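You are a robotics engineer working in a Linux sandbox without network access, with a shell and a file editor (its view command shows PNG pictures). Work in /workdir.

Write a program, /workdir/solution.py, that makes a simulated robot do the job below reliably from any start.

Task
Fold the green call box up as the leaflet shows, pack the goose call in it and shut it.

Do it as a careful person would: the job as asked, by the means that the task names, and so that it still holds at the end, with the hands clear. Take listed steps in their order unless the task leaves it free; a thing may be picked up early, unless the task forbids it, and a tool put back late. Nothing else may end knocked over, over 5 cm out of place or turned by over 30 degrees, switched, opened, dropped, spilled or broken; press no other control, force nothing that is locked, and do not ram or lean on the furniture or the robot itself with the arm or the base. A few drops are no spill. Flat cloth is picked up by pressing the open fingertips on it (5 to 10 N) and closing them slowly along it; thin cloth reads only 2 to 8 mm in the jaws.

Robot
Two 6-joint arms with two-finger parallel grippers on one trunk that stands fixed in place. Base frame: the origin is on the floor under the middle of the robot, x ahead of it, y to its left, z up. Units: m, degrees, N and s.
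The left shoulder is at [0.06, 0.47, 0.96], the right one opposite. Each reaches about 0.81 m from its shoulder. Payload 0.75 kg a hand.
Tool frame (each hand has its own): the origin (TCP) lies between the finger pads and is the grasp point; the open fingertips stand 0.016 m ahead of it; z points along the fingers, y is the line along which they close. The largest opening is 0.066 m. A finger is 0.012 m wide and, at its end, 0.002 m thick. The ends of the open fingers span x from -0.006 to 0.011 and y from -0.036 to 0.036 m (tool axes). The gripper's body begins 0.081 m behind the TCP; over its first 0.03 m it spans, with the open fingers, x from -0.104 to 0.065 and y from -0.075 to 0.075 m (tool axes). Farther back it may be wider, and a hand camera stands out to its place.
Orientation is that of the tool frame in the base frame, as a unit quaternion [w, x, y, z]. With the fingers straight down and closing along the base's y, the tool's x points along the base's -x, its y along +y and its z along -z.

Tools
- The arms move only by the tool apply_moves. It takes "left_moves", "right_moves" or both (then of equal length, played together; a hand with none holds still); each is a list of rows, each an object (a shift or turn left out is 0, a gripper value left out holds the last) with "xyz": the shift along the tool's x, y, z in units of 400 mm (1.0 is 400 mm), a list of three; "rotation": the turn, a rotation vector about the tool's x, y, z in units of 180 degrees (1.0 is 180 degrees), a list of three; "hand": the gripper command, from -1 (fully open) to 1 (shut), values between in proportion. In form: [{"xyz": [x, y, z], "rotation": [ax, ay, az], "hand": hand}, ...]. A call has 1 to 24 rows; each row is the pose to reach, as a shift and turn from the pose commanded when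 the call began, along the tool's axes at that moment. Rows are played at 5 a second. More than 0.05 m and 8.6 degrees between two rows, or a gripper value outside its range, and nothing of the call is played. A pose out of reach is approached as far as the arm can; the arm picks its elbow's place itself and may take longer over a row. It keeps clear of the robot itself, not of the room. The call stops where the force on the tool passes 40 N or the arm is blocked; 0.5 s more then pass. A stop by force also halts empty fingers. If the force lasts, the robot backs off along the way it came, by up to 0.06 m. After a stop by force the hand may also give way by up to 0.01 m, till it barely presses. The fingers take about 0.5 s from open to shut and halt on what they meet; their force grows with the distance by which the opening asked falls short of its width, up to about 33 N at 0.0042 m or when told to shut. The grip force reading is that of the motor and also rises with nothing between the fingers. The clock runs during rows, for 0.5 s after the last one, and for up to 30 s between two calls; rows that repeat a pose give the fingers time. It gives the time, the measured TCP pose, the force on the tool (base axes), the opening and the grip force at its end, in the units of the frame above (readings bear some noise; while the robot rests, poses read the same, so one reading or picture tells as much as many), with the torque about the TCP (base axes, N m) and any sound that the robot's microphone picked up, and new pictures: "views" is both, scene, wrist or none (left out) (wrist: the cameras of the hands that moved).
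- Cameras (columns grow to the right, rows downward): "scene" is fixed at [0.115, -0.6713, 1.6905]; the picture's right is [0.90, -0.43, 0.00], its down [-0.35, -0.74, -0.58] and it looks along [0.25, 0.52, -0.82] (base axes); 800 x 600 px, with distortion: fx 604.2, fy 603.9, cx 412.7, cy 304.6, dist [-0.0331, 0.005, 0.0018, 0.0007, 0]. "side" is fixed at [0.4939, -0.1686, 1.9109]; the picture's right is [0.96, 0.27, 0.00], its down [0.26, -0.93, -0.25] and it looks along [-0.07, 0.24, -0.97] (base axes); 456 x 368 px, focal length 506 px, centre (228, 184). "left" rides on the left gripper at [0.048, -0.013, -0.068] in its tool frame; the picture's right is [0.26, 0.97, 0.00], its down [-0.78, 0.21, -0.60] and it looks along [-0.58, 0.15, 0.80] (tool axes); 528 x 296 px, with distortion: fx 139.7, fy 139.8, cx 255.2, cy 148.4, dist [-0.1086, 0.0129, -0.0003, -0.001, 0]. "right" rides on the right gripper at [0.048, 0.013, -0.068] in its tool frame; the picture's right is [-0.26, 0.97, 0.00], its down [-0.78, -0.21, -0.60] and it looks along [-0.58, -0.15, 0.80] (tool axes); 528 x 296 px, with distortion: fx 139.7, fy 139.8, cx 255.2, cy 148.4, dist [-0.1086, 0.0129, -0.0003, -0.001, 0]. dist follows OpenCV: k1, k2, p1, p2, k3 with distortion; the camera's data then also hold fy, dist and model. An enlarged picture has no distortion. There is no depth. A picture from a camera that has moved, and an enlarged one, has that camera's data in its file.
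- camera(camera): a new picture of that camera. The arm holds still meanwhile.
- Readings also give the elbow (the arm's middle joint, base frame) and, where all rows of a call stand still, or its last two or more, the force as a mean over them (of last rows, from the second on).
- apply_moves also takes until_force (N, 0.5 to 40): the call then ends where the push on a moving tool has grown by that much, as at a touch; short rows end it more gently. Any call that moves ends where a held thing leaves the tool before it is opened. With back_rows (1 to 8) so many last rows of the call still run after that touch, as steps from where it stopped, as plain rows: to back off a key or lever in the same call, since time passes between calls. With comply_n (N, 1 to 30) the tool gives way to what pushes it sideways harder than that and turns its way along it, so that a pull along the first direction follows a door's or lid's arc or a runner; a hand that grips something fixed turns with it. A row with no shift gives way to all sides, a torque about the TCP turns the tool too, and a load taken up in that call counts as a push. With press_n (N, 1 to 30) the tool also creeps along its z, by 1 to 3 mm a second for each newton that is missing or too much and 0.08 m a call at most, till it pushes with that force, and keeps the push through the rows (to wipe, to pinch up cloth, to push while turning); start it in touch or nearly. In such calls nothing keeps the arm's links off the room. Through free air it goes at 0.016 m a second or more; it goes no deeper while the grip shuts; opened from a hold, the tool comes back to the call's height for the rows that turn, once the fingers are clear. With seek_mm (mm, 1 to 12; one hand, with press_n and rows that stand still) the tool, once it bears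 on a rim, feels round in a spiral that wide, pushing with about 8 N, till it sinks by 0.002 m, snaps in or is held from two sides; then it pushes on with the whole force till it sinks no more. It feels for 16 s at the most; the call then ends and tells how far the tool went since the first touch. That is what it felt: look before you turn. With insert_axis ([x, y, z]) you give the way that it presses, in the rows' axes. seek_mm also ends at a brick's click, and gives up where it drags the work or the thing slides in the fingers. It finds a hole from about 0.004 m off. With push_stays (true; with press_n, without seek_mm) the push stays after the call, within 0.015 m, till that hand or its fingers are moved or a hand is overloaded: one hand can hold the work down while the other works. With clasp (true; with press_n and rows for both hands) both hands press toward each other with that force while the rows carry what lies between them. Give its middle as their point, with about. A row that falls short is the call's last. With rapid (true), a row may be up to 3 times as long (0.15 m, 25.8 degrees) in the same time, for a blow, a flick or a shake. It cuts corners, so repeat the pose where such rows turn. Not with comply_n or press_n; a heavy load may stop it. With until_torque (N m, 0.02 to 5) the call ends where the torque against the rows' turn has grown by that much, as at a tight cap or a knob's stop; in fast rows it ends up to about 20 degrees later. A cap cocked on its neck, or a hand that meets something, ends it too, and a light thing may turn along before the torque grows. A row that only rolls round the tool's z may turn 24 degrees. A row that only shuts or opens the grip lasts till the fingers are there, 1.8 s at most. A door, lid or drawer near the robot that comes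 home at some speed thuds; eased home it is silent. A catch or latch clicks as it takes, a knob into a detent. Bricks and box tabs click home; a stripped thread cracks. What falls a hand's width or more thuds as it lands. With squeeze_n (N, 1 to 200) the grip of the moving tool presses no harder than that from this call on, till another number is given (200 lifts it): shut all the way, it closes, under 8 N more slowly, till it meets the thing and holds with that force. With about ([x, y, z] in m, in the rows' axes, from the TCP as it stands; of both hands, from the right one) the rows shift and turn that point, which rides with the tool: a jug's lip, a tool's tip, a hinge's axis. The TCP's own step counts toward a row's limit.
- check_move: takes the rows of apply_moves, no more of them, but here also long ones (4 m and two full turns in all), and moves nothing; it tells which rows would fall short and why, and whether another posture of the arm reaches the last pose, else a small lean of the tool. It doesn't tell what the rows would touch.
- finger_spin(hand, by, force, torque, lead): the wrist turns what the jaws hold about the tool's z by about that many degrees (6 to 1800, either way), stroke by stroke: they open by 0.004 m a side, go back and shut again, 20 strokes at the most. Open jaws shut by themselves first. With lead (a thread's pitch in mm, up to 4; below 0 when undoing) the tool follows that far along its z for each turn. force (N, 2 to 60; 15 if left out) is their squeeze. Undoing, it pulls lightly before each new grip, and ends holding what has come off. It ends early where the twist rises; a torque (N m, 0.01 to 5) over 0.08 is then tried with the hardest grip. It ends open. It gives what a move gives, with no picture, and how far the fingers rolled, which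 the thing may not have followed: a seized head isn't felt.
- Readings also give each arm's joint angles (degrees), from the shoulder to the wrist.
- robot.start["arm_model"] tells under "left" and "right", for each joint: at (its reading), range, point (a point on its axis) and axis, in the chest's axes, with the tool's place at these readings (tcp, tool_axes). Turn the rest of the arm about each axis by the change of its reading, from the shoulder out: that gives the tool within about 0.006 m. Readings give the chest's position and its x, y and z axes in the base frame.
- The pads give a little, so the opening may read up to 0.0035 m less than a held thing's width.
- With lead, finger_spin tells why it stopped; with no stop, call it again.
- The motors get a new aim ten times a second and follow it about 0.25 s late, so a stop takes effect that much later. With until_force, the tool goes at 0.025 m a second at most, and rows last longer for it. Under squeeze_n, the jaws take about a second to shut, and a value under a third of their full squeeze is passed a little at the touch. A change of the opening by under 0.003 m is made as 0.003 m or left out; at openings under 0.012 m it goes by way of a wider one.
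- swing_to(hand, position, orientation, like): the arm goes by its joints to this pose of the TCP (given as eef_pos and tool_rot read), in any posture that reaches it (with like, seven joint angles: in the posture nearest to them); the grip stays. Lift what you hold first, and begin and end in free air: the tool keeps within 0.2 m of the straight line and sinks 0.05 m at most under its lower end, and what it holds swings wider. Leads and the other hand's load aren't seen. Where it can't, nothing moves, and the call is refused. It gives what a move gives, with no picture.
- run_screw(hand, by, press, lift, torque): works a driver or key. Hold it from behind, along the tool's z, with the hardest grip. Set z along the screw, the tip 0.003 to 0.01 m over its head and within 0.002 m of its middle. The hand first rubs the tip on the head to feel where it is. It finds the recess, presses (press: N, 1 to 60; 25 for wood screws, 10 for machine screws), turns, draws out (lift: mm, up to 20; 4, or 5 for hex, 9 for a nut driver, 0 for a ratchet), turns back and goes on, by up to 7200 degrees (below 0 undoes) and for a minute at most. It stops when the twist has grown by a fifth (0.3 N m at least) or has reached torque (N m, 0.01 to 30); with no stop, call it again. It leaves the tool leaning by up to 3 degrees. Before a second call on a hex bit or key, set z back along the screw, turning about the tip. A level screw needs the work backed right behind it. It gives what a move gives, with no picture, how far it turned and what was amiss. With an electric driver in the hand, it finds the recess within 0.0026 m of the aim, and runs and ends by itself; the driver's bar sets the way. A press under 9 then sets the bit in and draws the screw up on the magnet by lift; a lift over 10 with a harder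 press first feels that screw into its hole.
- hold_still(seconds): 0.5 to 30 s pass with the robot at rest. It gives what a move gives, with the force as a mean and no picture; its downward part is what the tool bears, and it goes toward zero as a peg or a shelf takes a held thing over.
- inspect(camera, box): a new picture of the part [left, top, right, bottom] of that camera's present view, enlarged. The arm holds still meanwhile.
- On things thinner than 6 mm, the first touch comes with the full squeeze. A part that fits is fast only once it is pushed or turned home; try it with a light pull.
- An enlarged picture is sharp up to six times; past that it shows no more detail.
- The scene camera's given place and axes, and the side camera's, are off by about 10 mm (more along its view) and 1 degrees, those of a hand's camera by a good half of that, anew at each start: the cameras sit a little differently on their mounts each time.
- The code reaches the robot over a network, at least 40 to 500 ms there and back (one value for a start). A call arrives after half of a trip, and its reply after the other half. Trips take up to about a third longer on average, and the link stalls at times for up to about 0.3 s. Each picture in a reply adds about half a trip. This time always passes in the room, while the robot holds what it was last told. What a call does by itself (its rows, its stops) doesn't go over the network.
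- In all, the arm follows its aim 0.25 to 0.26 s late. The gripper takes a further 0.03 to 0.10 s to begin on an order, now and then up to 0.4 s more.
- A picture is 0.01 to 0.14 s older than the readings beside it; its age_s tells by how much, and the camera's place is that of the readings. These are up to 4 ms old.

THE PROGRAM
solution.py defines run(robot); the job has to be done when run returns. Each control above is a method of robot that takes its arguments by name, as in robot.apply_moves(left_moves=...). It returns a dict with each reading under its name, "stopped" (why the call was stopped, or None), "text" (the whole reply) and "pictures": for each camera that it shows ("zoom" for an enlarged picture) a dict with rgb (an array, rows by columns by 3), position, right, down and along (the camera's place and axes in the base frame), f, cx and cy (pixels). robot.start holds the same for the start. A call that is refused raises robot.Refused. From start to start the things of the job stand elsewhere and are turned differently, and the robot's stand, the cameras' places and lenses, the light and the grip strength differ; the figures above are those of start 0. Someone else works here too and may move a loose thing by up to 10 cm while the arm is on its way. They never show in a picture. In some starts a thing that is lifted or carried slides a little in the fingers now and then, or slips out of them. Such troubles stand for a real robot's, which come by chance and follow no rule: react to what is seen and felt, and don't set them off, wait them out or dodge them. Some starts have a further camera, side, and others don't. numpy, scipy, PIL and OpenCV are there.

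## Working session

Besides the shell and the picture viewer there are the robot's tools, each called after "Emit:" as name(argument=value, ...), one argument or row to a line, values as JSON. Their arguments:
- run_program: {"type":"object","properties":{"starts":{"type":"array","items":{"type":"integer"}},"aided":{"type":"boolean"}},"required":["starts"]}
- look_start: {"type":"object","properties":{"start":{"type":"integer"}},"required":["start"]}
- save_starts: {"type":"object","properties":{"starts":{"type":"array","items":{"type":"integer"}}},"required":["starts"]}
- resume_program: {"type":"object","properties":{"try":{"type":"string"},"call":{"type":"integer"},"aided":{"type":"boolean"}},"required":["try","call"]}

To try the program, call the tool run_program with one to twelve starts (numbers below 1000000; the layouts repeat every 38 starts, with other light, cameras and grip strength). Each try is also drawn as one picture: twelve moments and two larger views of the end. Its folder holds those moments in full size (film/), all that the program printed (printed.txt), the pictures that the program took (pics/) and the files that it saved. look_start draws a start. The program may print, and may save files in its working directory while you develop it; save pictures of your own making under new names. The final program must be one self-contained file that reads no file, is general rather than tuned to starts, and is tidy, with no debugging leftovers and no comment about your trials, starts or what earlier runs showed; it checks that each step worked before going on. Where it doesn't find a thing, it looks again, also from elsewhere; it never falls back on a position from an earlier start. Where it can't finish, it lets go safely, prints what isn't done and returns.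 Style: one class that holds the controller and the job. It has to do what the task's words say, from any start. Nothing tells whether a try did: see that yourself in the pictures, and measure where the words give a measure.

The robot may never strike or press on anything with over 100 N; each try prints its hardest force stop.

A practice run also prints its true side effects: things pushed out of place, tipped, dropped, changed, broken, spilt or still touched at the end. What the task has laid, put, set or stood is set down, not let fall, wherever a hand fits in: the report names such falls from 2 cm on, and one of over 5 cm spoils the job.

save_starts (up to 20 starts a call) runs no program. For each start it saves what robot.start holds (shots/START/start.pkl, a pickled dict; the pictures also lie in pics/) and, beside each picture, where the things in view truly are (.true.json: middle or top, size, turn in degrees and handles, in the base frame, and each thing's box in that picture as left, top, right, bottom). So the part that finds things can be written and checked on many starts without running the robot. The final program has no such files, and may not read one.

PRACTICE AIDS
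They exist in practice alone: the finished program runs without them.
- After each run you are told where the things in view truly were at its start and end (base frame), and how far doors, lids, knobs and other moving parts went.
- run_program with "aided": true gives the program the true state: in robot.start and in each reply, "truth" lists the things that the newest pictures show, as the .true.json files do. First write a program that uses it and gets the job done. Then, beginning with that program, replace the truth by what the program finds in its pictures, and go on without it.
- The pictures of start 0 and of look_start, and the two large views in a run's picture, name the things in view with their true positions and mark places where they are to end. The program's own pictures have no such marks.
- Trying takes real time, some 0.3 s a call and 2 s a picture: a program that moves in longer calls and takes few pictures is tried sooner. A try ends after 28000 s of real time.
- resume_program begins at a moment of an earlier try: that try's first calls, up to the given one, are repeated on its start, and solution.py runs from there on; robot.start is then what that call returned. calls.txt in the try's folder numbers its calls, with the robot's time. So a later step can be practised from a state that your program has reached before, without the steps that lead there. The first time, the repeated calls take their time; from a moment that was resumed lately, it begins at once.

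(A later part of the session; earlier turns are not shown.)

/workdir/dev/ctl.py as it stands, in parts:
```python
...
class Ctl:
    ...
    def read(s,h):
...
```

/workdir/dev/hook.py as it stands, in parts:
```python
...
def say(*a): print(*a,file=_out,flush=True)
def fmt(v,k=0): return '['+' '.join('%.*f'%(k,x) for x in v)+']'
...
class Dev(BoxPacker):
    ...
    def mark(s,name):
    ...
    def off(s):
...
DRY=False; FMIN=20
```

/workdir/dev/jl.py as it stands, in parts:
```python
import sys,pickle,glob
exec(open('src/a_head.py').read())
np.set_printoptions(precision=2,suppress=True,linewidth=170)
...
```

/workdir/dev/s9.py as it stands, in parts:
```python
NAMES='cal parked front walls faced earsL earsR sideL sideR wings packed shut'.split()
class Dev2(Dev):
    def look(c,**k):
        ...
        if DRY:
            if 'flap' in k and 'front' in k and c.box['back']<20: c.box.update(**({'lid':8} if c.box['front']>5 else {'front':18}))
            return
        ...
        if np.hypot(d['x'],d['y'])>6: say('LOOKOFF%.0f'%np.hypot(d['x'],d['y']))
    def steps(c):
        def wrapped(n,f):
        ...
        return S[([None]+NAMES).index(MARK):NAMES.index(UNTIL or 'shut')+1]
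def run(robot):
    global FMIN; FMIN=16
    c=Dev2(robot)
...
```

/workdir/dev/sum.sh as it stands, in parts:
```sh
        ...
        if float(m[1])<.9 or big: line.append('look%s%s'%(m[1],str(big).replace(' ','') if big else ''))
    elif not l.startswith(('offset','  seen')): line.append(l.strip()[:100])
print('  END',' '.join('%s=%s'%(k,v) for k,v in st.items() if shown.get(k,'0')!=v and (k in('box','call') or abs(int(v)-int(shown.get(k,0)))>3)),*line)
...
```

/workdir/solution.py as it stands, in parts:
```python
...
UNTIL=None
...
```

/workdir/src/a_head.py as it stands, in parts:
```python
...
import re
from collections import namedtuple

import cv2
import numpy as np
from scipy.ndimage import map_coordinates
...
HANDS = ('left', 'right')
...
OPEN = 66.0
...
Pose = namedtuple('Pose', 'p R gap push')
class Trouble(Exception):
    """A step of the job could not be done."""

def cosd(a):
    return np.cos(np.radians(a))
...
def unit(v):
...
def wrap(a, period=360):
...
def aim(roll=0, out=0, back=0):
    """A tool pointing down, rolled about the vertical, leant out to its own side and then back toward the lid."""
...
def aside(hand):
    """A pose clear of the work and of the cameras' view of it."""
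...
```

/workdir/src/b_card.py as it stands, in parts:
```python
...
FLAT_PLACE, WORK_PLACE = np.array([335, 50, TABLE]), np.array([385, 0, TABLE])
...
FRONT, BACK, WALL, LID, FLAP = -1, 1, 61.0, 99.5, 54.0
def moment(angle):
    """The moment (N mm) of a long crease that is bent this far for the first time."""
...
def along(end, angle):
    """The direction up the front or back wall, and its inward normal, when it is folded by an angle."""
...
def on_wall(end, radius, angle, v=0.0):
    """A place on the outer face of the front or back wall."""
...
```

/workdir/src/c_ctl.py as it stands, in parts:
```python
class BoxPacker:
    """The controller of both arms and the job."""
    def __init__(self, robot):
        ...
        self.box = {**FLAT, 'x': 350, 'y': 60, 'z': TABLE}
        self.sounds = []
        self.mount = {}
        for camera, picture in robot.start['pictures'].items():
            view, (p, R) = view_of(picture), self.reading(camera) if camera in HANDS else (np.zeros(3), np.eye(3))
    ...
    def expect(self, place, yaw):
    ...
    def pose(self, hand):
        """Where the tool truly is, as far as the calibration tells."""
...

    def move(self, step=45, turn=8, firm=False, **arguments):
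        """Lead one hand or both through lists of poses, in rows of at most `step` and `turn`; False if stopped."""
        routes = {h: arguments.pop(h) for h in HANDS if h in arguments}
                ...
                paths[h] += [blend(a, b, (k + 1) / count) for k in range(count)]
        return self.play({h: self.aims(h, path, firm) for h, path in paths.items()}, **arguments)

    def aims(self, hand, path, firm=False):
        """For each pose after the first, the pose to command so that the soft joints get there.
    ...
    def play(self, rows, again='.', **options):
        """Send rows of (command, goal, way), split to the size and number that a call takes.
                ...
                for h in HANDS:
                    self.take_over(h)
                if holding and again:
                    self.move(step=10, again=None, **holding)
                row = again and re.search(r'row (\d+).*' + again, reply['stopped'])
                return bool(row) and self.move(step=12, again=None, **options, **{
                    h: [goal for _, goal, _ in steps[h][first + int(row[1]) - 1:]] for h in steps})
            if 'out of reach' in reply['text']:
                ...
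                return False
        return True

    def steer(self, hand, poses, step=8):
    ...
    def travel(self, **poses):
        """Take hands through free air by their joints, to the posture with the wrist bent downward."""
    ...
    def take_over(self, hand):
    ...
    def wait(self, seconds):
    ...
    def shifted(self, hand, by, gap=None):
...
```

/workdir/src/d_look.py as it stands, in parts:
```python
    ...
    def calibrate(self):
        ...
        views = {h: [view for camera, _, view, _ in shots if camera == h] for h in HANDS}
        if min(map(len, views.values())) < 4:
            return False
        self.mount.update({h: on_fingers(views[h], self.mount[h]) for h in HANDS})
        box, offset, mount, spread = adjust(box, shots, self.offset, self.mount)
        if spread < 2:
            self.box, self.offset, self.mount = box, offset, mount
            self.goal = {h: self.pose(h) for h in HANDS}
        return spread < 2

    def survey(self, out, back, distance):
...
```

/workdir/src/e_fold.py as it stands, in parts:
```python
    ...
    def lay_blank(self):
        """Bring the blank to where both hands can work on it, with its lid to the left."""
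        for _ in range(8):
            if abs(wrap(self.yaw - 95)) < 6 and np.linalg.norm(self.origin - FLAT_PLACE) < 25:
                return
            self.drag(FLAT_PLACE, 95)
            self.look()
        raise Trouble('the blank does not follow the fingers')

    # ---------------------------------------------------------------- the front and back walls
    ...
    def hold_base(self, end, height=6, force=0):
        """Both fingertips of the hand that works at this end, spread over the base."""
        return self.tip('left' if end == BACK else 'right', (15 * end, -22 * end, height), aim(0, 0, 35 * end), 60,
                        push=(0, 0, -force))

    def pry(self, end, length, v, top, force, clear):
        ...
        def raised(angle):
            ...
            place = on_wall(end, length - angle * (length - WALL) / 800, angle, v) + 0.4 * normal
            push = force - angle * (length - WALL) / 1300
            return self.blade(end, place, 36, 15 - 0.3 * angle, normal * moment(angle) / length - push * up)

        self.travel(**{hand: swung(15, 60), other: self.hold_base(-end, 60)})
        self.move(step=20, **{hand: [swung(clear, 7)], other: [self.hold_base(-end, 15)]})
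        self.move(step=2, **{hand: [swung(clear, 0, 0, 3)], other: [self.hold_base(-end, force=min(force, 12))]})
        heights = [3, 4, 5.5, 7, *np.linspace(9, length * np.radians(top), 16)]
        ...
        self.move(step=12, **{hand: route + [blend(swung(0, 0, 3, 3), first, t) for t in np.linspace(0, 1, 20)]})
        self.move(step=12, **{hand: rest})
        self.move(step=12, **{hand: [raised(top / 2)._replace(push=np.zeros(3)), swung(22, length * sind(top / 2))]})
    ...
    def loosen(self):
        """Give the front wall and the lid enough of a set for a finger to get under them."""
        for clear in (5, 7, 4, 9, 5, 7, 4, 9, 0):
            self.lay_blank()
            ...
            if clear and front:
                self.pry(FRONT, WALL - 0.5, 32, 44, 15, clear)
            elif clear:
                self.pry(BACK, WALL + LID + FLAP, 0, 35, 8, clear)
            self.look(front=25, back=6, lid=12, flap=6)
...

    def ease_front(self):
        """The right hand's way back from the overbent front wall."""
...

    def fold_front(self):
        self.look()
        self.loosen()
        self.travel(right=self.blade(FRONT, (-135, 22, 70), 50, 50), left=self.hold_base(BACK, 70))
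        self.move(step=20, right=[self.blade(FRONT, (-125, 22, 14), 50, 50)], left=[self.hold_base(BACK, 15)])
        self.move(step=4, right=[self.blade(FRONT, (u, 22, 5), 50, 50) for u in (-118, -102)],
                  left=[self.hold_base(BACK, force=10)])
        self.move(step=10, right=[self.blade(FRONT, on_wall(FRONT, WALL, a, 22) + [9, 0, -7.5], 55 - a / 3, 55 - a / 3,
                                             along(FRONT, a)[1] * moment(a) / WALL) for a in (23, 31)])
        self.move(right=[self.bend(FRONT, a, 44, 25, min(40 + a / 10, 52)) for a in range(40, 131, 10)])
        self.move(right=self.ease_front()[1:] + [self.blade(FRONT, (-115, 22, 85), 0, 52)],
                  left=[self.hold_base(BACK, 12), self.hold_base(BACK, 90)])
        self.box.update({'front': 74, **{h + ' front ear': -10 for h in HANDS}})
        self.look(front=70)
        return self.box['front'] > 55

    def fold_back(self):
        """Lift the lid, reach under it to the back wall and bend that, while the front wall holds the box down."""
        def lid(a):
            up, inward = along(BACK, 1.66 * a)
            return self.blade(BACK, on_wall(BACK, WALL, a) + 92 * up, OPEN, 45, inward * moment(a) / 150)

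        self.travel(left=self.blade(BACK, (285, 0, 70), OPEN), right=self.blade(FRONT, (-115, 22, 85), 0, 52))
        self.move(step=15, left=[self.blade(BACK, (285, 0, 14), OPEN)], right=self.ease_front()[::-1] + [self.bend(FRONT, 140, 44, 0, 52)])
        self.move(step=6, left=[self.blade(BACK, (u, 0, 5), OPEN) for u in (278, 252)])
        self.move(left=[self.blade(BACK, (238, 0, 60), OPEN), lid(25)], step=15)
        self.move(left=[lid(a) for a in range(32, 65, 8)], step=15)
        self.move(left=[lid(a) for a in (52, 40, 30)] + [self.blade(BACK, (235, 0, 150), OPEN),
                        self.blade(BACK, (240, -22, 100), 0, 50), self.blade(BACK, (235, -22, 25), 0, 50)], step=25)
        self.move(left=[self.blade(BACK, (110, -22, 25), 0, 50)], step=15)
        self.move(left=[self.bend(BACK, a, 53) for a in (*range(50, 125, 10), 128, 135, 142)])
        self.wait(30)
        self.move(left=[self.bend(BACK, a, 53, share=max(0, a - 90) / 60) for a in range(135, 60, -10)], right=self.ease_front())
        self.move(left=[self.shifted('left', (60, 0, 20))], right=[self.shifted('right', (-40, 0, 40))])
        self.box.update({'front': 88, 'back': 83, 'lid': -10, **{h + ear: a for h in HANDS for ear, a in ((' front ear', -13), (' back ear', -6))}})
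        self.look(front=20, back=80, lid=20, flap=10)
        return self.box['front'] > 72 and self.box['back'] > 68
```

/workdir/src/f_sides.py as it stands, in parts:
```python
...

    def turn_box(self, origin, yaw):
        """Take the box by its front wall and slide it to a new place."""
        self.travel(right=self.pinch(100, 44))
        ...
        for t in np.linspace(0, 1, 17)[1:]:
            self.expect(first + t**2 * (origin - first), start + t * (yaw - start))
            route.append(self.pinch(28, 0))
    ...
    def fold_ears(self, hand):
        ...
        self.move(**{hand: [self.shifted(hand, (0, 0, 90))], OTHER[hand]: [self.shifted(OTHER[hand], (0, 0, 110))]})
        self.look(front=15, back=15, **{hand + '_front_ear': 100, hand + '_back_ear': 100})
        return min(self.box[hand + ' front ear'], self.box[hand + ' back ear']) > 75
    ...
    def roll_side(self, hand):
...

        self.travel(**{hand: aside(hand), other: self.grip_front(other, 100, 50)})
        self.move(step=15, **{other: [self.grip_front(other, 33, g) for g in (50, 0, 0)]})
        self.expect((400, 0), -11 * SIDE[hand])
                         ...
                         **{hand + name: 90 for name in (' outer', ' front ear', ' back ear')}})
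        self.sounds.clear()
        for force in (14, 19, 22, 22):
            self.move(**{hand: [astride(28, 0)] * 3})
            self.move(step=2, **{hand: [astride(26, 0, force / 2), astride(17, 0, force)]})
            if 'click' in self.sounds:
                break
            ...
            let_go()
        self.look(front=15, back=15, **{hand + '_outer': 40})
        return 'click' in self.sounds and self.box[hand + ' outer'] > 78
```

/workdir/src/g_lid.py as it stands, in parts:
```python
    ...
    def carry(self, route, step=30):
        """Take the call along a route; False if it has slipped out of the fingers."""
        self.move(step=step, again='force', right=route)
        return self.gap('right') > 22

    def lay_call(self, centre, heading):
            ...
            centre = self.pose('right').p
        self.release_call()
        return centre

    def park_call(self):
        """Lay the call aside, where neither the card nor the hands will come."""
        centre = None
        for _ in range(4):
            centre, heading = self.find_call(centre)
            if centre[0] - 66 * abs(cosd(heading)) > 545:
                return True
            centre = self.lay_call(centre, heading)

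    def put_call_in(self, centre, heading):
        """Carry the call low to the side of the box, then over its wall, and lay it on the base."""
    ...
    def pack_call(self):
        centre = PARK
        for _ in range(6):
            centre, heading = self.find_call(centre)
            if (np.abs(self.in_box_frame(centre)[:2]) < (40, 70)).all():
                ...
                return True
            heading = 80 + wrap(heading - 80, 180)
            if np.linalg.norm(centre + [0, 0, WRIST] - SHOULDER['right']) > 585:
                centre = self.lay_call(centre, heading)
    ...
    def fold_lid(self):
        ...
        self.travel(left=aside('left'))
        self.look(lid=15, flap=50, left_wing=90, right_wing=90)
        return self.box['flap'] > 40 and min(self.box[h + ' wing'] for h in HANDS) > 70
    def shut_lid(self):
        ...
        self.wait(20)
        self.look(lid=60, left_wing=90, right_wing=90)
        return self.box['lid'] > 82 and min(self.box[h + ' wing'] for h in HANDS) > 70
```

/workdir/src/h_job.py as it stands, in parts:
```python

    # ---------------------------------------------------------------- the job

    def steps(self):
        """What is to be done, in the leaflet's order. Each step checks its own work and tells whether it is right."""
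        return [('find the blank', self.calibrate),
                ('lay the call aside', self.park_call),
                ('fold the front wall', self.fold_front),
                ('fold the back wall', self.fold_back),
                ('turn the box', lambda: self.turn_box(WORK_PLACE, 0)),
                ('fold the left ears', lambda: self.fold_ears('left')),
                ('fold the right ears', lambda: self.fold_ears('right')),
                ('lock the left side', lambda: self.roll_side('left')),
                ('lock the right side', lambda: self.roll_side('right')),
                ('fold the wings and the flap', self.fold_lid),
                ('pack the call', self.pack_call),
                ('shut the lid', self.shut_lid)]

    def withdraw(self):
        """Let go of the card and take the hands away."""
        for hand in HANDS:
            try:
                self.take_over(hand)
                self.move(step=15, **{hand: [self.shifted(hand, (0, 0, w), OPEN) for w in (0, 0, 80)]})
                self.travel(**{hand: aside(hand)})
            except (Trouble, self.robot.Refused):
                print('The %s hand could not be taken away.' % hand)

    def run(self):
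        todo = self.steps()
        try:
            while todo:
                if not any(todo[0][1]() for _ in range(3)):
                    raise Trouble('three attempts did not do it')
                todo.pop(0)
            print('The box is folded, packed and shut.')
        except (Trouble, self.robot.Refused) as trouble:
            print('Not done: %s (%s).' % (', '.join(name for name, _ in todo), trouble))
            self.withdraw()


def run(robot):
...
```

```bash
cd /workdir && python3 - <<'E'
def sub(f,a,b,n=1):
    s=open(f).read(); assert s.count(a)>=1,(f,a); open(f,'w').write(s.replace(a,b) if n==0 else s.replace(a,b,n))
sub('src/a_head.py','''def cosd(a):''','''class Snag(Trouble):
    """A move was stopped for good."""


def cosd(a):''')
sub('src/a_head.py','from collections import namedtuple\n','from collections import namedtuple\nfrom contextlib import suppress\nfrom functools import partial\n')
sub('src/c_ctl.py','''                return bool(row) and self.move(step=12, again=None, **options, **{
''','''                if not row:
                    raise Snag(reply['stopped'])
                return self.move(step=12, again=None, **options, **{
''')
sub('src/c_ctl.py','''                    self.take_over(h)
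                return False
        return True
''','''                    self.take_over(h)
                return
''')
sub('src/c_ctl.py',"at most `step` and `turn`; False if stopped.","at most `step` and `turn`.")
sub('src/c_ctl.py',"        return self.play({h: self.aims(h, path, firm)","        self.play({h: self.aims(h, path, firm)")
sub('src/c_ctl.py','''    def move(self''','''    def bears(self, hand):
        """Whether something holds the pushing hand back: with nothing there, the soft arm goes on past its goal."""
        return (self.pose(hand).p - self.goal[hand].p) @ unit(self.goal[hand].push) < 12

    def move(self''')
sub('src/d_look.py','''        if min(map(len, views.values())) < 4:
            return False
''','''        if min(map(len, views.values())) < 4:
            return
''')
sub('src/d_look.py','''        if spread < 2:
''','''        self.calibrated = spread < 2
        if self.calibrated:
''')
sub('src/d_look.py','''        return spread < 2
''','')
sub('src/c_ctl.py','''        self.sounds = []
''','''        self.sounds = []
        self.calibrated = False
''')
f='src/e_fold.py'
sub(f,'''        return self.tip('left' if end == BACK else 'right', (15 * end, -22 * end, height), aim(0, 0, 35 * end), 60,
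                        push=(0, 0, -force))''','''        lean = 3 if end == FRONT and self.box['front'] > 45 else 35
        return self.tip('left' if end == BACK else 'right', (15 * end, -22 * end, height), aim(0, 0, lean * end), 60,
                        push=(0, 0, -force))''')
sub(f,'''            push = force - angle * (length - WALL) / 1300
            return self.blade(end, place, 36, 15 - 0.3 * angle, normal * moment(angle) / length - push * up)
''','''            push, lift = force - angle * (length - WALL) / 1300, min(20 * angle, 290 + 2.4 * angle) / length
            return self.blade(end, place, 36, 15 - angle * (length - WALL) / 510, lift * normal - push * up)
''')
sub(f,"force=min(force, 12))]","force=min(force, 14))]")
sub(f,"self.move(step=12, **{hand: rest})","self.move(step=12, firm=True, **{hand: rest})")
sub(f,'''        for clear in (5, 7, 4, 9, 5, 7, 4, 9, 0):''','''        for clear in (5, 7, 4, 9) * 3 + (0,):''')
sub(f,"32, 44, 15, clear","32, 38, 20, clear"); sub(f,"0, 35, 8, clear","0, 35, 12, clear")
s=open(f).read(); i=s.index('    def ease_front')
s=s[:i]+'''    def fold_front(self):
        """Get under the front wall and overbend it. The finger stays on it, which holds the box down."""
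        self.travel(right=self.blade(FRONT, (-135, 22, 70), 50, 50), left=self.hold_base(BACK, 70))
        self.move(step=20, right=[self.blade(FRONT, (-125, 22, 14), 50, 50)], left=[self.hold_base(BACK, 15)])
        self.move(step=4, right=[self.blade(FRONT, (u, 22, 5), 50, 50) for u in (-118, -102)],
                  left=[self.hold_base(BACK, force=10)])
        self.move(step=10, right=[self.blade(FRONT, on_wall(FRONT, WALL, a, 22) + [9, 0, -7.5], 55 - a / 3, 55 - a / 3,
                                             along(FRONT, a)[1] * moment(a) / WALL) for a in (23, 31)])
        for angles in ((40, 50, 60), (70, 80, 90), (100, 110, 120), (128, 134, 140)):
            self.move(right=[self.bend(FRONT, a, 44, 25, min(40 + a / 10, 52)) for a in angles])
        if not self.bears('right'):
            raise Snag('the finger missed the front wall')
        self.move(right=[self.bend(FRONT, 140, 44, 0, 52)], left=[self.hold_base(BACK, 12), self.shifted('left', (60, 0, 90))])

    def fold_back(self):
        """Raise the lid out of the way, reach under it to the back wall and overbend that."""
        def lid(a):
            up, inward = along(BACK, 1.66 * a)
            return self.blade(BACK, on_wall(BACK, WALL, a) + 92 * up, OPEN, 45, inward * moment(a) / 150)

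        self.travel(left=self.blade(BACK, (285, 0, 70), OPEN))
        self.move(step=15, left=[self.blade(BACK, (285, 0, 14), OPEN)])
        self.move(step=6, left=[self.blade(BACK, (u, 0, 5), OPEN) for u in (278, 252)])
        self.move(step=15, left=[self.blade(BACK, (238, 0, 60), OPEN), lid(25)])
        self.move(step=15, left=[lid(a) for a in range(32, 65, 8)])
        self.move(step=25, left=[lid(a) for a in (52, 40, 30)] + [
            self.blade(BACK, (235, 0, 150), OPEN), self.blade(BACK, (240, -22, 100), 0, 50), self.blade(BACK, (235, -22, 25), 0, 50)])
        self.move(step=15, left=[self.blade(BACK, (110, -22, 25), 0, 50)])
        self.move(left=[self.bend(BACK, a, 53) for a in (*range(50, 125, 10), 128, 135, 142)])

    def fold_walls(self):
        self.look()
        self.loosen()
        self.fold_front()
        self.fold_back()
        self.wait(30)
        easing = [(a, max(0, a - 90) / 60) for a in range(135, 60, -10)]
        self.move(left=[self.bend(BACK, a, 53, share=share) for a, share in easing],
                  right=[self.bend(FRONT, a, 44, 0, 52, share=share) for a, share in easing])
        self.move(left=[self.shifted('left', (60, 0, 20))], right=[self.shifted('right', (-40, 0, 40))])
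        self.box.update({'front': 88, 'back': 83, 'lid': -10})
        self.box.update({h + ear: a for h in HANDS for ear, a in ((' front ear', -13), (' back ear', -6))})

    def walls_stand(self):
        self.look(front=80, back=80, lid=20, flap=10)
        return self.box['front'] > 72 and self.box['back'] > 68
'''
open(f,'w').write(s)
f='src/f_sides.py'
sub(f,'''    def turn_box(self, origin, yaw):
        """Take the box by its front wall and slide it to a new place."""''','''    def turn_box(self):
        """Take the box by its front wall and slide it round, so that each hand faces one of its sides."""''')
sub(f,"self.expect(first + t**2 * (origin - first), start + t * (yaw - start))","self.expect(first + t**2 * (WORK_PLACE - first), (1 - t) * start)")
sub(f,'''        self.look()
        return np.linalg.norm(self.origin - origin) < 20 and abs(wrap(self.yaw - yaw)) < 6
''','''
    def box_placed(self):
        self.look()
        return np.linalg.norm(self.origin - WORK_PLACE) < 20 and abs(wrap(self.yaw)) < 6
''')
sub(f,'''        self.look(front=15, back=15, **{hand + '_front_ear\'''','''
    def ears_in(self, hand):
        self.look(front=15, back=15, **{hand + '_front_ear\'''')
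sub(f,'''            self.move(step=2, **{hand: [astride(26, 0, force / 2), astride(17, 0, force)]})
''','''            with suppress(Snag):
                self.move(step=2, again=None, **{hand: [astride(26, 0, force / 2), astride(17, 0, force)]})
''')
sub(f,'''        self.sounds.clear()
''','')
sub(f,'''        self.travel(**{hand: aside(hand), other: self.grip_front(other, 100, 50)})
''','''        self.sounds.clear()
        self.travel(**{hand: aside(hand), other: self.grip_front(other, 100, 50)})
''')
sub(f,'''        self.look(front=15, back=15, **{hand + '_outer': 40})
''','''
    def side_locked(self, hand):
        self.look(front=15, back=15, **{hand + '_outer': 40})
''')
f='src/g_lid.py'
sub(f,'''        self.move(step=step, again='force', right=route)
''','''        with suppress(Snag):
            self.move(step=step, again='force', right=route)
''')
sub(f,'''            if centre[0] - 66 * abs(cosd(heading)) > 545:
                return True
            centre = self.lay_call(centre, heading)
''','''            if centre[0] - 66 * abs(cosd(heading)) > 545:
                return
            centre = self.lay_call(centre, heading)
        raise Trouble('the goose call does not stay in the hand')
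''')
sub(f,'''                return True
            heading = 80''','''                return
            heading = 80''')
sub(f,'''            else:
                self.release_call()
''','''            else:
                self.release_call()
        raise Trouble('the goose call does not stay in the hand')
''')
sub(f,"        for _ in range(4):\n            centre, heading = self.find_call","        for _ in range(7):\n            centre, heading = self.find_call")
sub(f,"        for _ in range(6):\n            centre, heading = self.find_call","        for _ in range(8):\n            centre, heading = self.find_call")
sub(f,'''        self.look(lid=15, flap=50''','''
    def lid_ready(self):
        self.look(lid=15, flap=50''')
sub(f,'''        self.look(lid=60,''','''
    def lid_shut(self):
        self.look(lid=60,''')
open('src/h_job.py','w').write('''
    # ---------------------------------------------------------------- the job

    def steps(self):
        """What is to be done, in the leaflet's order: each step's name, its work and the check of that work."""
        return [('find the blank', self.calibrate, lambda: self.calibrated),
                ('lay the call aside', self.park_call, None),
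                ('fold the front and back walls', self.fold_walls, self.walls_stand),
                ('turn the box', self.turn_box, self.box_placed),
                *(('fold the %s ears' % h, partial(self.fold_ears, h), partial(self.ears_in, h)) for h in HANDS),
                *(('lock the %s side' % h, partial(self.roll_side, h), partial(self.side_locked, h)) for h in HANDS),
                ('fold the wings and the flap', self.fold_lid, self.lid_ready),
                ('pack the call', self.pack_call, None),
                ('shut the lid', self.shut_lid, self.lid_shut)]

    def withdraw(self):
        """Ease the fingers, draw each hand back the way it points and take it aside."""
        for hand in HANDS:
            with suppress(Trouble, self.robot.Refused):
                self.take_over(hand)
                p, R, _, push = self.goal[hand]
                gap = min(OPEN, self.gap(hand) + 16)
                route = [Pose(p - back * R[:, 2] + [0, 0, up], R, gap, push) for back, up in ((0, 0), (0, 0), (70, 5), (80, 50))]
                self.move(step=15, **{hand: route})
        for hand in HANDS:
            with suppress(Trouble, self.robot.Refused):
                self.travel(**{hand: aside(hand)})

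    def attempt(self, work, check):
        """Do a step once. A step with no check of its own has seen to that when it ends without a snag."""
        try:
            work()
        except Snag:
            self.withdraw()
            return bool(check) and check()
        return not check or check()

    def run(self):
        todo = self.steps()
        try:
            while todo:
                if not any(self.attempt(*todo[0][1:]) for _ in range(3)):
                    raise Trouble('three attempts did not do it')
                todo.pop(0)
            print('The box is folded, packed and shut.')
        except (Trouble, self.robot.Refused) as trouble:
            print('Not done: %s (%s).' % (', '.join(step[0] for step in todo), trouble))
            self.withdraw()


def run(robot):
    BoxPacker(robot).run()
''')
s=open('dev/s9.py').read()
s=s.replace("parked front walls","parked walls")
i=s.index('    def steps(c):'); j=s.index('def run(')
s=s[:i]+'''    def bears(c,h):
        say('  bears %.1f'%((c.pose(h).p-c.goal[h].p)@unit(c.goal[h].push))); return DRY or super().bears(h)
    def loosen(c): super().loosen(); c.mark('loose')
    def withdraw(c): say('WITHDRAW'); super().withdraw()
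    def steps(c):
        S=super().steps(); c.names={id(s[1]):n for s,n in zip(S,NAMES)}
        return S[([None]+NAMES).index({'loose':'parked'}.get(MARK,MARK)):NAMES.index(UNTIL or 'shut')+1]
    def attempt(c,work,check):
        n=c.names[id(work)]; ok=super().attempt(work,check) or DRY
        if n=='cal': say('offset',*[fmt(c.offset[h],2) for h in HANDS]); c.off()
        if ok: c.mark(n)
        else: say('FAILED-'+n); c.mark('failed'+n)
        return ok
'''+s[j:]
s=s.replace("if 'flap' in k and 'front' in k and c.box['back']<20","if 'flap' in k and 'front' in k and c.box['back']<20")
open('dev/s9.py','w').write(s)
sub('dev/sum.sh',"l.startswith(('offset','  seen'))","l.startswith(('offset','  seen'))")
E
python3 dev/mk.py s9.py && python3 dev/dry.py 1
```

```text
== cal call 22 t=47
== parked call 29 t=64
== loose call 56 t=134
  #64 ['fold_front:897'] {'right table': 3}
== walls call 77 t=206
== faced call 82 t=220
== earsL call 102 t=281
== earsR call 122 t=341
  #135 ['roll_side:1033'] {'left jump': -21}
== sideL call 146 t=388
  #155 ['roll_side:1033'] {'right jump': -21}
== sideR call 166 t=429
  #182 ['bend_flap:1216'] {'left box': 17}
  #185 ['turn:1212'] {'left deck': 7}
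== wings call 199 t=508
== packed call 208 t=531
== shut call 227 t=589
The box is folded, packed and shut.
time 589 calls 227
```

```bash
cd /workdir && ls && wc -l src/*.py && cat dev/s9.py && cat dev/mk.py && cat dev/sum.sh
```

```text
dev
out
pics
runs
shots
solution.py
src
start0
  154 src/a_head.py
  110 src/b_card.py
  226 src/b_eyes.py
  191 src/c_ctl.py
   80 src/d_look.py
  169 src/e_fold.py
  127 src/f_sides.py
  227 src/g_lid.py
   52 src/h_job.py
 1336 total
NAMES='cal parked walls faced earsL earsR sideL sideR wings packed shut'.split()
class Dev2(Dev):
    def look(c,**k):
        try: BoxPacker.look(c,**k)
        except Trouble: say('  look 0.00 [] {}'); raise
        if DRY:
            if 'flap' in k and 'front' in k and c.box['back']<20: c.box.update(**({'lid':8} if c.box['front']>5 else {'front':18}))
            return
        if not c.T: say('  look %.2f [] {}'%c.agreed); say('  SEEN',{n:round(a) for n,a in c.box.items() if k.get(n.replace(' ','_')) or n in('x','y','yaw')}); return
        seen=dict(c.box); c.true_box(); true=dict(c.box); c.box=seen
        d={n:seen[n]-true[n] for n in seen}
        say('  look %.2f'%c.agreed,fmt([d['x'],d['y'],wrap(d['yaw'])],1),{n:(round(seen[n]),round(true[n]),round(c.sure[n])) for n in list(PANELS)[1:] if abs(d[n])>5})
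        if np.hypot(d['x'],d['y'])>6: say('LOOKOFF%.0f'%np.hypot(d['x'],d['y']))
    def bears(c,h):
        say('  bears %.1f'%((c.pose(h).p-c.goal[h].p)@unit(c.goal[h].push))); return DRY or super().bears(h)
    def loosen(c): super().loosen(); c.mark('loose')
    def withdraw(c): say('WITHDRAW'); super().withdraw()
    def steps(c):
        S=super().steps(); c.names={id(s[1]):n for s,n in zip(S,NAMES)}
        return S[([None]+NAMES).index({'loose':'parked'}.get(MARK,MARK)):NAMES.index(UNTIL or 'shut')+1]
    def attempt(c,work,check):
        n=c.names[id(work)]; ok=super().attempt(work,check) or DRY
        if n=='cal': say('offset',*[fmt(c.offset[h],2) for h in HANDS]); c.off()
        if ok: c.mark(n)
        else: say('FAILED-'+n); c.mark('failed'+n)
        return ok
def run(robot):
    global FMIN; FMIN=16
    c=Dev2(robot)
    try: c.run()
    finally: c.done()
import os,sys,pickle,base64,zlib,glob
# mk.py exp.py [run:mark ...]: solution.py = src + harness + experiment
src=''.join(open(f).read() for f in sorted(glob.glob('src/*.py')) if 'z_' not in f)+open('dev/hook.py').read()
states=[]
for a in sys.argv[2:]:
    run,mark=a.split(':'); run=sorted(glob.glob('runs/'+run+'*'))[0]; n,d=pickle.load(open(run+'/marks.pkl','rb'))[mark][:2]
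    m=pickle.load(open(run+'/marks.pkl','rb'))[mark]
    if len(m)>2: key=m[2]
    else:
        r=[l[3] for l in pickle.load(open(run+'/log.pkl','rb')) if l[0]<=n and 'left_eef_pos' in l[3]][-1]; key=[*r['left_eef_pos'],*r['right_eef_pos'],r['time']/1000]
    states.append((list(map(float,key)),mark,base64.b64encode(zlib.compress(d)).decode())); print('resume',run[5:],'call',n)
src+='STATES=%r\nUNTIL=%r\n'%(states,os.environ.get('U'))
open('solution.py','w').write(src+open('dev/'+sys.argv[1]).read())
#!/bin/bash
# one line per step of each run of a batch
for r in runs/$1*; do echo "$r"; python3 - $r <<'P'
import sys,re
st={};line=[];shown={}
for l in open(sys.argv[1]+'/out.txt'):
    if l.startswith('#'):
        for k,v in re.findall(r' (\w+)=(\S+)',l.split('|',1)[1]): st[k]=v
        n=l.split()[0]
        if 'stopped' in l: line.append(n+('SLIP' if 'left the tool' in l else 'stop'))
        if 'heard' in l: line.append(n+l.split('heard:')[1].split()[0])
        if 'out of reach' in l: line.append(n+'reach')
    elif l.startswith('=='):
        d=' '.join('%s=%s'%(k,v) for k,v in st.items() if shown.get(k,'0')!=v and (k in('box','call') or abs(int(v)-int(shown.get(k,0)))>3)); shown.update({k:v for k,v in st.items() if ' %s='%k in ' '+d})
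        w=l.split(); print(' ',w[1],w[3],d,*line); line=[]
    elif l.startswith('  look'):
        m=re.match(r'  look (\S+) (\[.*?\]) (.*)',l); big={k:v for k,v in eval(m[3]).items() if abs(v[0]-v[1])>(22 if 'ear' in k else 9)}
        if float(m[1])<.9 or big: line.append('look%s%s'%(m[1],str(big).replace(' ','') if big else ''))
    elif not l.startswith(('offset','  seen')): line.append(l.strip()[:100])
print('  END',' '.join('%s=%s'%(k,v) for k,v in st.items() if shown.get(k,'0')!=v and (k in('box','call') or abs(int(v)-int(shown.get(k,0)))>3)),*line)
P
grep -h "Trouble\|Error\|Not done" $r/printed.txt | tail -1; done
```

```bash
cd /workdir && cat src/a_head.py src/b_card.py
```

```text
"""Fold the green call box, pack the goose call in it and shut it.

Lengths are in mm, angles in degrees, forces in N. The box frame has its origin on the table under the middle of the
base, u toward the lid, v to the left and w up. Hand poses in it are written for the left hand and mirrored for the
right, so that a positive v always means the hand's own side.
"""
import re
from collections import namedtuple
from contextlib import suppress
from functools import partial

import cv2
import numpy as np
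from scipy.ndimage import map_coordinates
from scipy.optimize import least_squares
from scipy.spatial.transform import Rotation

HANDS = ('left', 'right')
SIDE = {'left': 1, 'right': -1}
OTHER = {'left': 'right', 'right': 'left'}
OPEN = 66.0
TABLE = 740.0

# The arm: shoulder, links, joint limits and joint stiffness (N m per radian).
SHOULDER = {h: np.array([60.0, 470.0 * SIDE[h], 960.0]) for h in HANDS}
UPPER_ARM, FOREARM, WRIST = np.array([59.55, 0.0, 300.0]), 300.0, 199.7
TOOL_AT_ZERO = np.array([[0, 0, 1.0], [0, 1, 0], [-1, 0, 0]])
LIMITS = np.array([[-175, -104, 2, -175, -105, -175], [175, 70, 178, 175, 126, 175]])
STIFFNESS = np.array([80.0, 210.0, 250.0, 70.0, 170.0, 50.0])
# How far a joint rests from its aim after moving up (first row) or down; shoulder and elbow per N m of weight.
TRAIL = np.array([[-0.1, 0.02, 0.02, -0.3, -0.4, -0.25], [0.12, 0.225, 0.3, 0.3, 0.1, 0.25]])
DOWN = np.diag([-1.0, 1.0, -1.0])

Pose = namedtuple('Pose', 'p R gap push')


class Trouble(Exception):
    """A step of the job could not be done."""


class Snag(Trouble):
    """A move was stopped for good."""


def cosd(a):
    return np.cos(np.radians(a))


def sind(a):
    return np.sin(np.radians(a))


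def unit(v):
    return np.asarray(v, float) / np.linalg.norm(v)


def wrap(a, period=360):
    return (a + period / 2) % period - period / 2


def rx(a):
    return np.array([[1, 0, 0], [0, cosd(a), -sind(a)], [0, sind(a), cosd(a)]])


def ry(a):
    return np.array([[cosd(a), 0, sind(a)], [0, 1, 0], [-sind(a), 0, cosd(a)]])


def rz(a):
    return np.array([[cosd(a), -sind(a), 0], [sind(a), cosd(a), 0], [0, 0, 1]])


def turn_by(vector):
    return Rotation.from_rotvec(vector, degrees=True).as_matrix()


def turn_of(R):
    return Rotation.from_matrix(R).as_rotvec(degrees=True)


def aim(roll=0, out=0, back=0):
    """A tool pointing down, rolled about the vertical, leant out to its own side and then back toward the lid."""
    return ry(back) @ rx(-out) @ rz(roll) @ DOWN


def aside(hand):
    """A pose clear of the work and of the cameras' view of it."""
    return Pose(np.array([340, 380 * SIDE[hand], 960.0]), DOWN, OPEN, np.zeros(3))


def blend(a, b, t):
    return Pose(a.p + t * (b.p - a.p), a.R @ turn_by(t * turn_of(a.R.T @ b.R)), a.gap + t * (b.gap - a.gap),
                a.push + t * (b.push - a.push))


def linkage(hand, q):
    """The TCP, the tool's axes, and a point on and the direction of every joint axis."""
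    s, shoulder = -SIDE[hand], SHOULDER[hand]
    upper = rz(s * q[0]) @ ry(q[1])
    fore = upper @ ry(q[2] - 90)
    tool = fore @ rx(s * q[3]) @ ry(q[4])
    elbow = shoulder + upper @ UPPER_ARM
    wrist = elbow + FOREARM * fore[:, 0]
    points = np.array([shoulder, shoulder, elbow, wrist, wrist, wrist])
    axes = np.array([[0, 0, s], upper[:, 1], upper[:, 1], s * fore[:, 0], tool[:, 1], s * tool[:, 0]])
    return wrist + WRIST * tool[:, 0], tool @ rx(s * q[5]) @ TOOL_AT_ZERO, points, axes


def forward(hand, q):
    return linkage(hand, q)[:2]


def jacobian(hand, q):
    """The TCP's shift per radian of each joint."""
    p, _, points, axes = linkage(hand, q)
    return np.cross(axes, p - points).T


def inverse(hand, p, R, near=None):
    """The joint angles that reach a pose with the elbow up, or None: nearest to `near`, else with the wrist down."""
    s, length = -SIDE[hand], np.linalg.norm(UPPER_ARM)
    wrist = p - WRIST * R[:, 2] - SHOULDER[hand]
    waist, out, far = np.degrees(np.arctan2(wrist[1], wrist[0])), np.hypot(*wrist[:2]), np.linalg.norm(wrist)
    if not 100 < far < length + FOREARM - 0.1:
        return None
    rise = np.degrees(np.arctan2(wrist[2], out) + np.arccos((length**2 + far**2 - FOREARM**2) / (2 * length * far)))
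    shoulder = 90 - rise - np.degrees(np.arctan2(UPPER_ARM[0], UPPER_ARM[2]))
    dip = np.degrees(np.arctan2(length * sind(rise) - wrist[2], out - length * cosd(rise)))
    M = (rz(waist) @ ry(dip)).T @ R @ TOOL_AT_ZERO.T
    found = []
    for g in (1, -1):
        last = [s * np.arctan2(g * M[1, 0], -g * M[2, 0]), g * np.arccos(np.clip(M[0, 0], -1, 1)),
                s * np.arctan2(g * M[0, 1], g * M[0, 2])]
        found.append(np.r_[s * waist, shoulder, dip - shoulder + 90, np.degrees(last)])
    if near is None:
        return found[0]
    return min((near + wrap(q - near) for q in found), key=lambda q: np.abs(q - near).sum())


def trail(hand, q, way):
    """How far the joints come to rest from their aim, given the way (+1, -1 or 0) each has last moved."""
    p, R, (shoulder, _, elbow, wrist, *_), _ = linkage(hand, q)
    out = unit(np.r_[(wrist - shoulder)[:2], 0])
    masses = [(0.8, shoulder + 0.7 * (elbow - shoulder)), (0.32, elbow + 0.35 * (wrist - elbow)),
              (0.41, elbow + 0.88 * (wrist - elbow)), (0.12, wrist + 50 * R[:, 2]), (0.85, p + R @ [-18, 0, -95])]
    load = np.ones(6)
    load[1] = 0.00981 * sum(m * (x - shoulder) @ out for m, x in masses)
    load[2] = 0.00981 * sum(m * (x - elbow) @ out for m, x in masses[1:])
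    return load * (TRAIL[0] + TRAIL[1] + way * (TRAIL[0] - TRAIL[1])) / 2


def strain(hand, q, push):
    """How far the joints' aims must lead for the tool to push with a force."""
    return np.degrees(jacobian(hand, q).T @ push / 1000 / STIFFNESS)


def both_ways(half):
    return half + [(u, -v) for u, v in half[::-1]]


def blank():
    """The panels of the flat blank, parents first: parent, a point on the crease, the way it folds up from, outline."""
    ear = [(54, 95), (110, 95), (108.5, 117), (95.5, 141.8), (54, 141.8)]
    flap = [(212.1, 82), (244, 82), (252.5, 80.3), (259.6, 75.6), (264.3, 68.5), (266, 60)]
    wing = [(114.5, 86.9), (116, 93), (120.5, 104), (128, 115), (141, 127), (156.5, 138.3), (187, 138.3), (204.5, 86.9)]
    panels = {'base': (None, None, None, both_ways([(-51.5, 98.3), (51.5, 98.3)])),
              'front': ('base', (-51.5, 0), (-1, 0), both_ways([(-102, 0), (-105, 7), (-112, 10), (-112, 95), (-51.5, 95)])),
              'back': ('base', (51.5, 0), (1, 0), both_ways([(51.5, 95), (112.6, 95)])),
              'lid': ('back', (112.6, 0), (1, 0), both_ways([(112.6, 86.9), (212.1, 86.9)])),
              'flap': ('lid', (212.1, 0), (1, 0), both_ways(flap))}
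    for hand, s in SIDE.items():
        for name, parent, v, outline in (
                ('front ear', 'front', 95, [(-u, v) for u, v in ear]), ('back ear', 'back', 95, ear),
                ('outer', 'base', 98.3, [(-52.7, 98.3), (-52.7, 159.3), (52.7, 159.3), (52.7, 98.3)]),
                ('top', hand + ' outer', 159.3, [(-48.5, 159.3), (-48.3, 166.1), (48.3, 166.1), (48.5, 159.3)]),
                ('inner', hand + ' top', 166.1, [(-48.3, 166.1), (-45.6, 224.3), (-10, 224.3), (-9, 227.9), (9, 227.9),
                                                 (10, 224.3), (45.6, 224.3), (48.3, 166.1)]),
                ('wing', 'lid', 86.9, wing)):
            panels[hand + ' ' + name] = (parent, (0, s * v), (0, s), [(u, s * v) for u, v in outline])
    return panels


def rim(outline):
    """Points 6 mm apart round an outline, the direction of the outline at each, and whether it is a corner."""
    points = []
    for a, b in zip(np.array(outline, float), np.roll(outline, -1, axis=0)):
        count = int(np.ceil(np.linalg.norm(b - a) / 6))
        points += [[*(a + (b - a) * k / count), 0, *unit(b - a), 0, k == 0] for k in range(count)]
    return np.array(points)


PANELS = blank()
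RIMS = [rim(outline) for *_, outline in PANELS.values()]
RIM, OWNER = np.vstack(RIMS), np.repeat(np.arange(len(RIMS)), [len(r) for r in RIMS])
OUTLINE = RIM[:, :2]
# A state of the box: the place and turn of its base, and the angle of every crease.
FLAT = dict.fromkeys(['x', 'y', 'z', 'yaw', 'pitch', 'roll', *list(PANELS)[1:]], 0.0)
AFLOAT = dict(x=30, y=30, z=30, yaw=8, pitch=6, roll=6)  # how far the box may seem off to an uncalibrated camera
GAZES = ((0, 55, 0, 240), (-80, 50, 0, 220), (-60, 25, -25, 240), (0, 20, -30, 200), (60, 25, -20, 240), (80, 40, 10, 220),
         (0, 30, 22, 260), (0, 15, 0, 150))


def placement(box):
    return np.array([box['x'], box['y'], box['z']]), rz(box['yaw']) @ ry(box['pitch']) @ rx(box['roll'])


def folded(box):
    """The rim points of all panels in a state: their places in the card's middle plane, directions and normals."""
    p, R = placement(box)
    frames = {'base': (p + 1.5 * R[:, 2], R)}
    for name, (parent, crease, way, _) in list(PANELS.items())[1:]:
        (p, R), crease = frames[parent], np.array([*crease, 0])
        turned = R @ (ry(-way[0] * box[name]) if way[0] else rx(way[1] * box[name]))
        frames[name] = (p + (R - turned) @ crease, turned)
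    p, R = (np.array(part)[OWNER] for part in zip(*frames.values()))
    return p + np.einsum('nij,nj->ni', R, RIM[:, :3]), np.einsum('nij,nj->ni', R, RIM[:, 3:6]), R[:, :, 2]


PINS = [(u, s * v) for u, v in ((80, 115), (-80, 115), (20, 135), (15, 190), (170, 110), (175, 65), (238, 45),
                                (-85, 65), (80, 65)) for s in (1, -1)]
DECK = 250  # the fingertips keep this far ahead of the robot
FLAT_PLACE, WORK_PLACE = np.array([335, 50, TABLE]), np.array([385, 0, TABLE])
PARK = np.array([580, -265, TABLE + 16])  # where the call waits
AJAR = -8  # the lid is held this far past upright while its wings and flap are folded
FRONT, BACK, WALL, LID, FLAP = -1, 1, 61.0, 99.5, 54.0


def moment(angle):
    """The moment (N mm) of a long crease that is bent this far for the first time."""
    return 480 * np.radians(min(angle, 14 + 0.43 * (angle - 14)))


def along(end, angle):
    """The direction up the front or back wall, and its inward normal, when it is folded by an angle."""
    return np.array([end * cosd(angle), 0, sind(angle)]), np.array([-end * sind(angle), 0, cosd(angle)])


def on_wall(end, radius, angle, v=0.0):
    """A place on the outer face of the front or back wall."""
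    up, inward = along(end, angle)
    return [end * 51.5, v, 1.5] + radius * up - 1.5 * inward


def across(angle):
    """The direction along a panel of the side flap that has turned by an angle, and its inward normal."""
    return np.array([0, cosd(angle), sind(angle)]), np.array([0, -sind(angle), cosd(angle)])


def on_inner_wall(outer, inner, radius):
    """A place on the face of the inner wall that lay on the table, when the two walls have turned by these angles."""
    crease = [0, 98.3, 1.5] + WALL * across(outer)[0] + 6.8 * across((outer + inner) / 2)[0]
    return crease + radius * across(inner)[0] - 1.5 * across(inner)[1]


def on_lid(lid, length, inside=0.0, v=0.0):
    """A place this far up the lid and inside its middle plane, when the lid is shut by an angle."""
    up, inward = along(BACK, 90 + lid)
    return [51.5, v, 1.5 + WALL] + length * up + inside * inward


def on_flap(lid, flap, radius):
    """A place on the outer face of the tuck flap."""
    up, inward = along(BACK, 90 + lid + flap)
    return on_lid(lid, LID) + radius * up - 1.5 * inward
```

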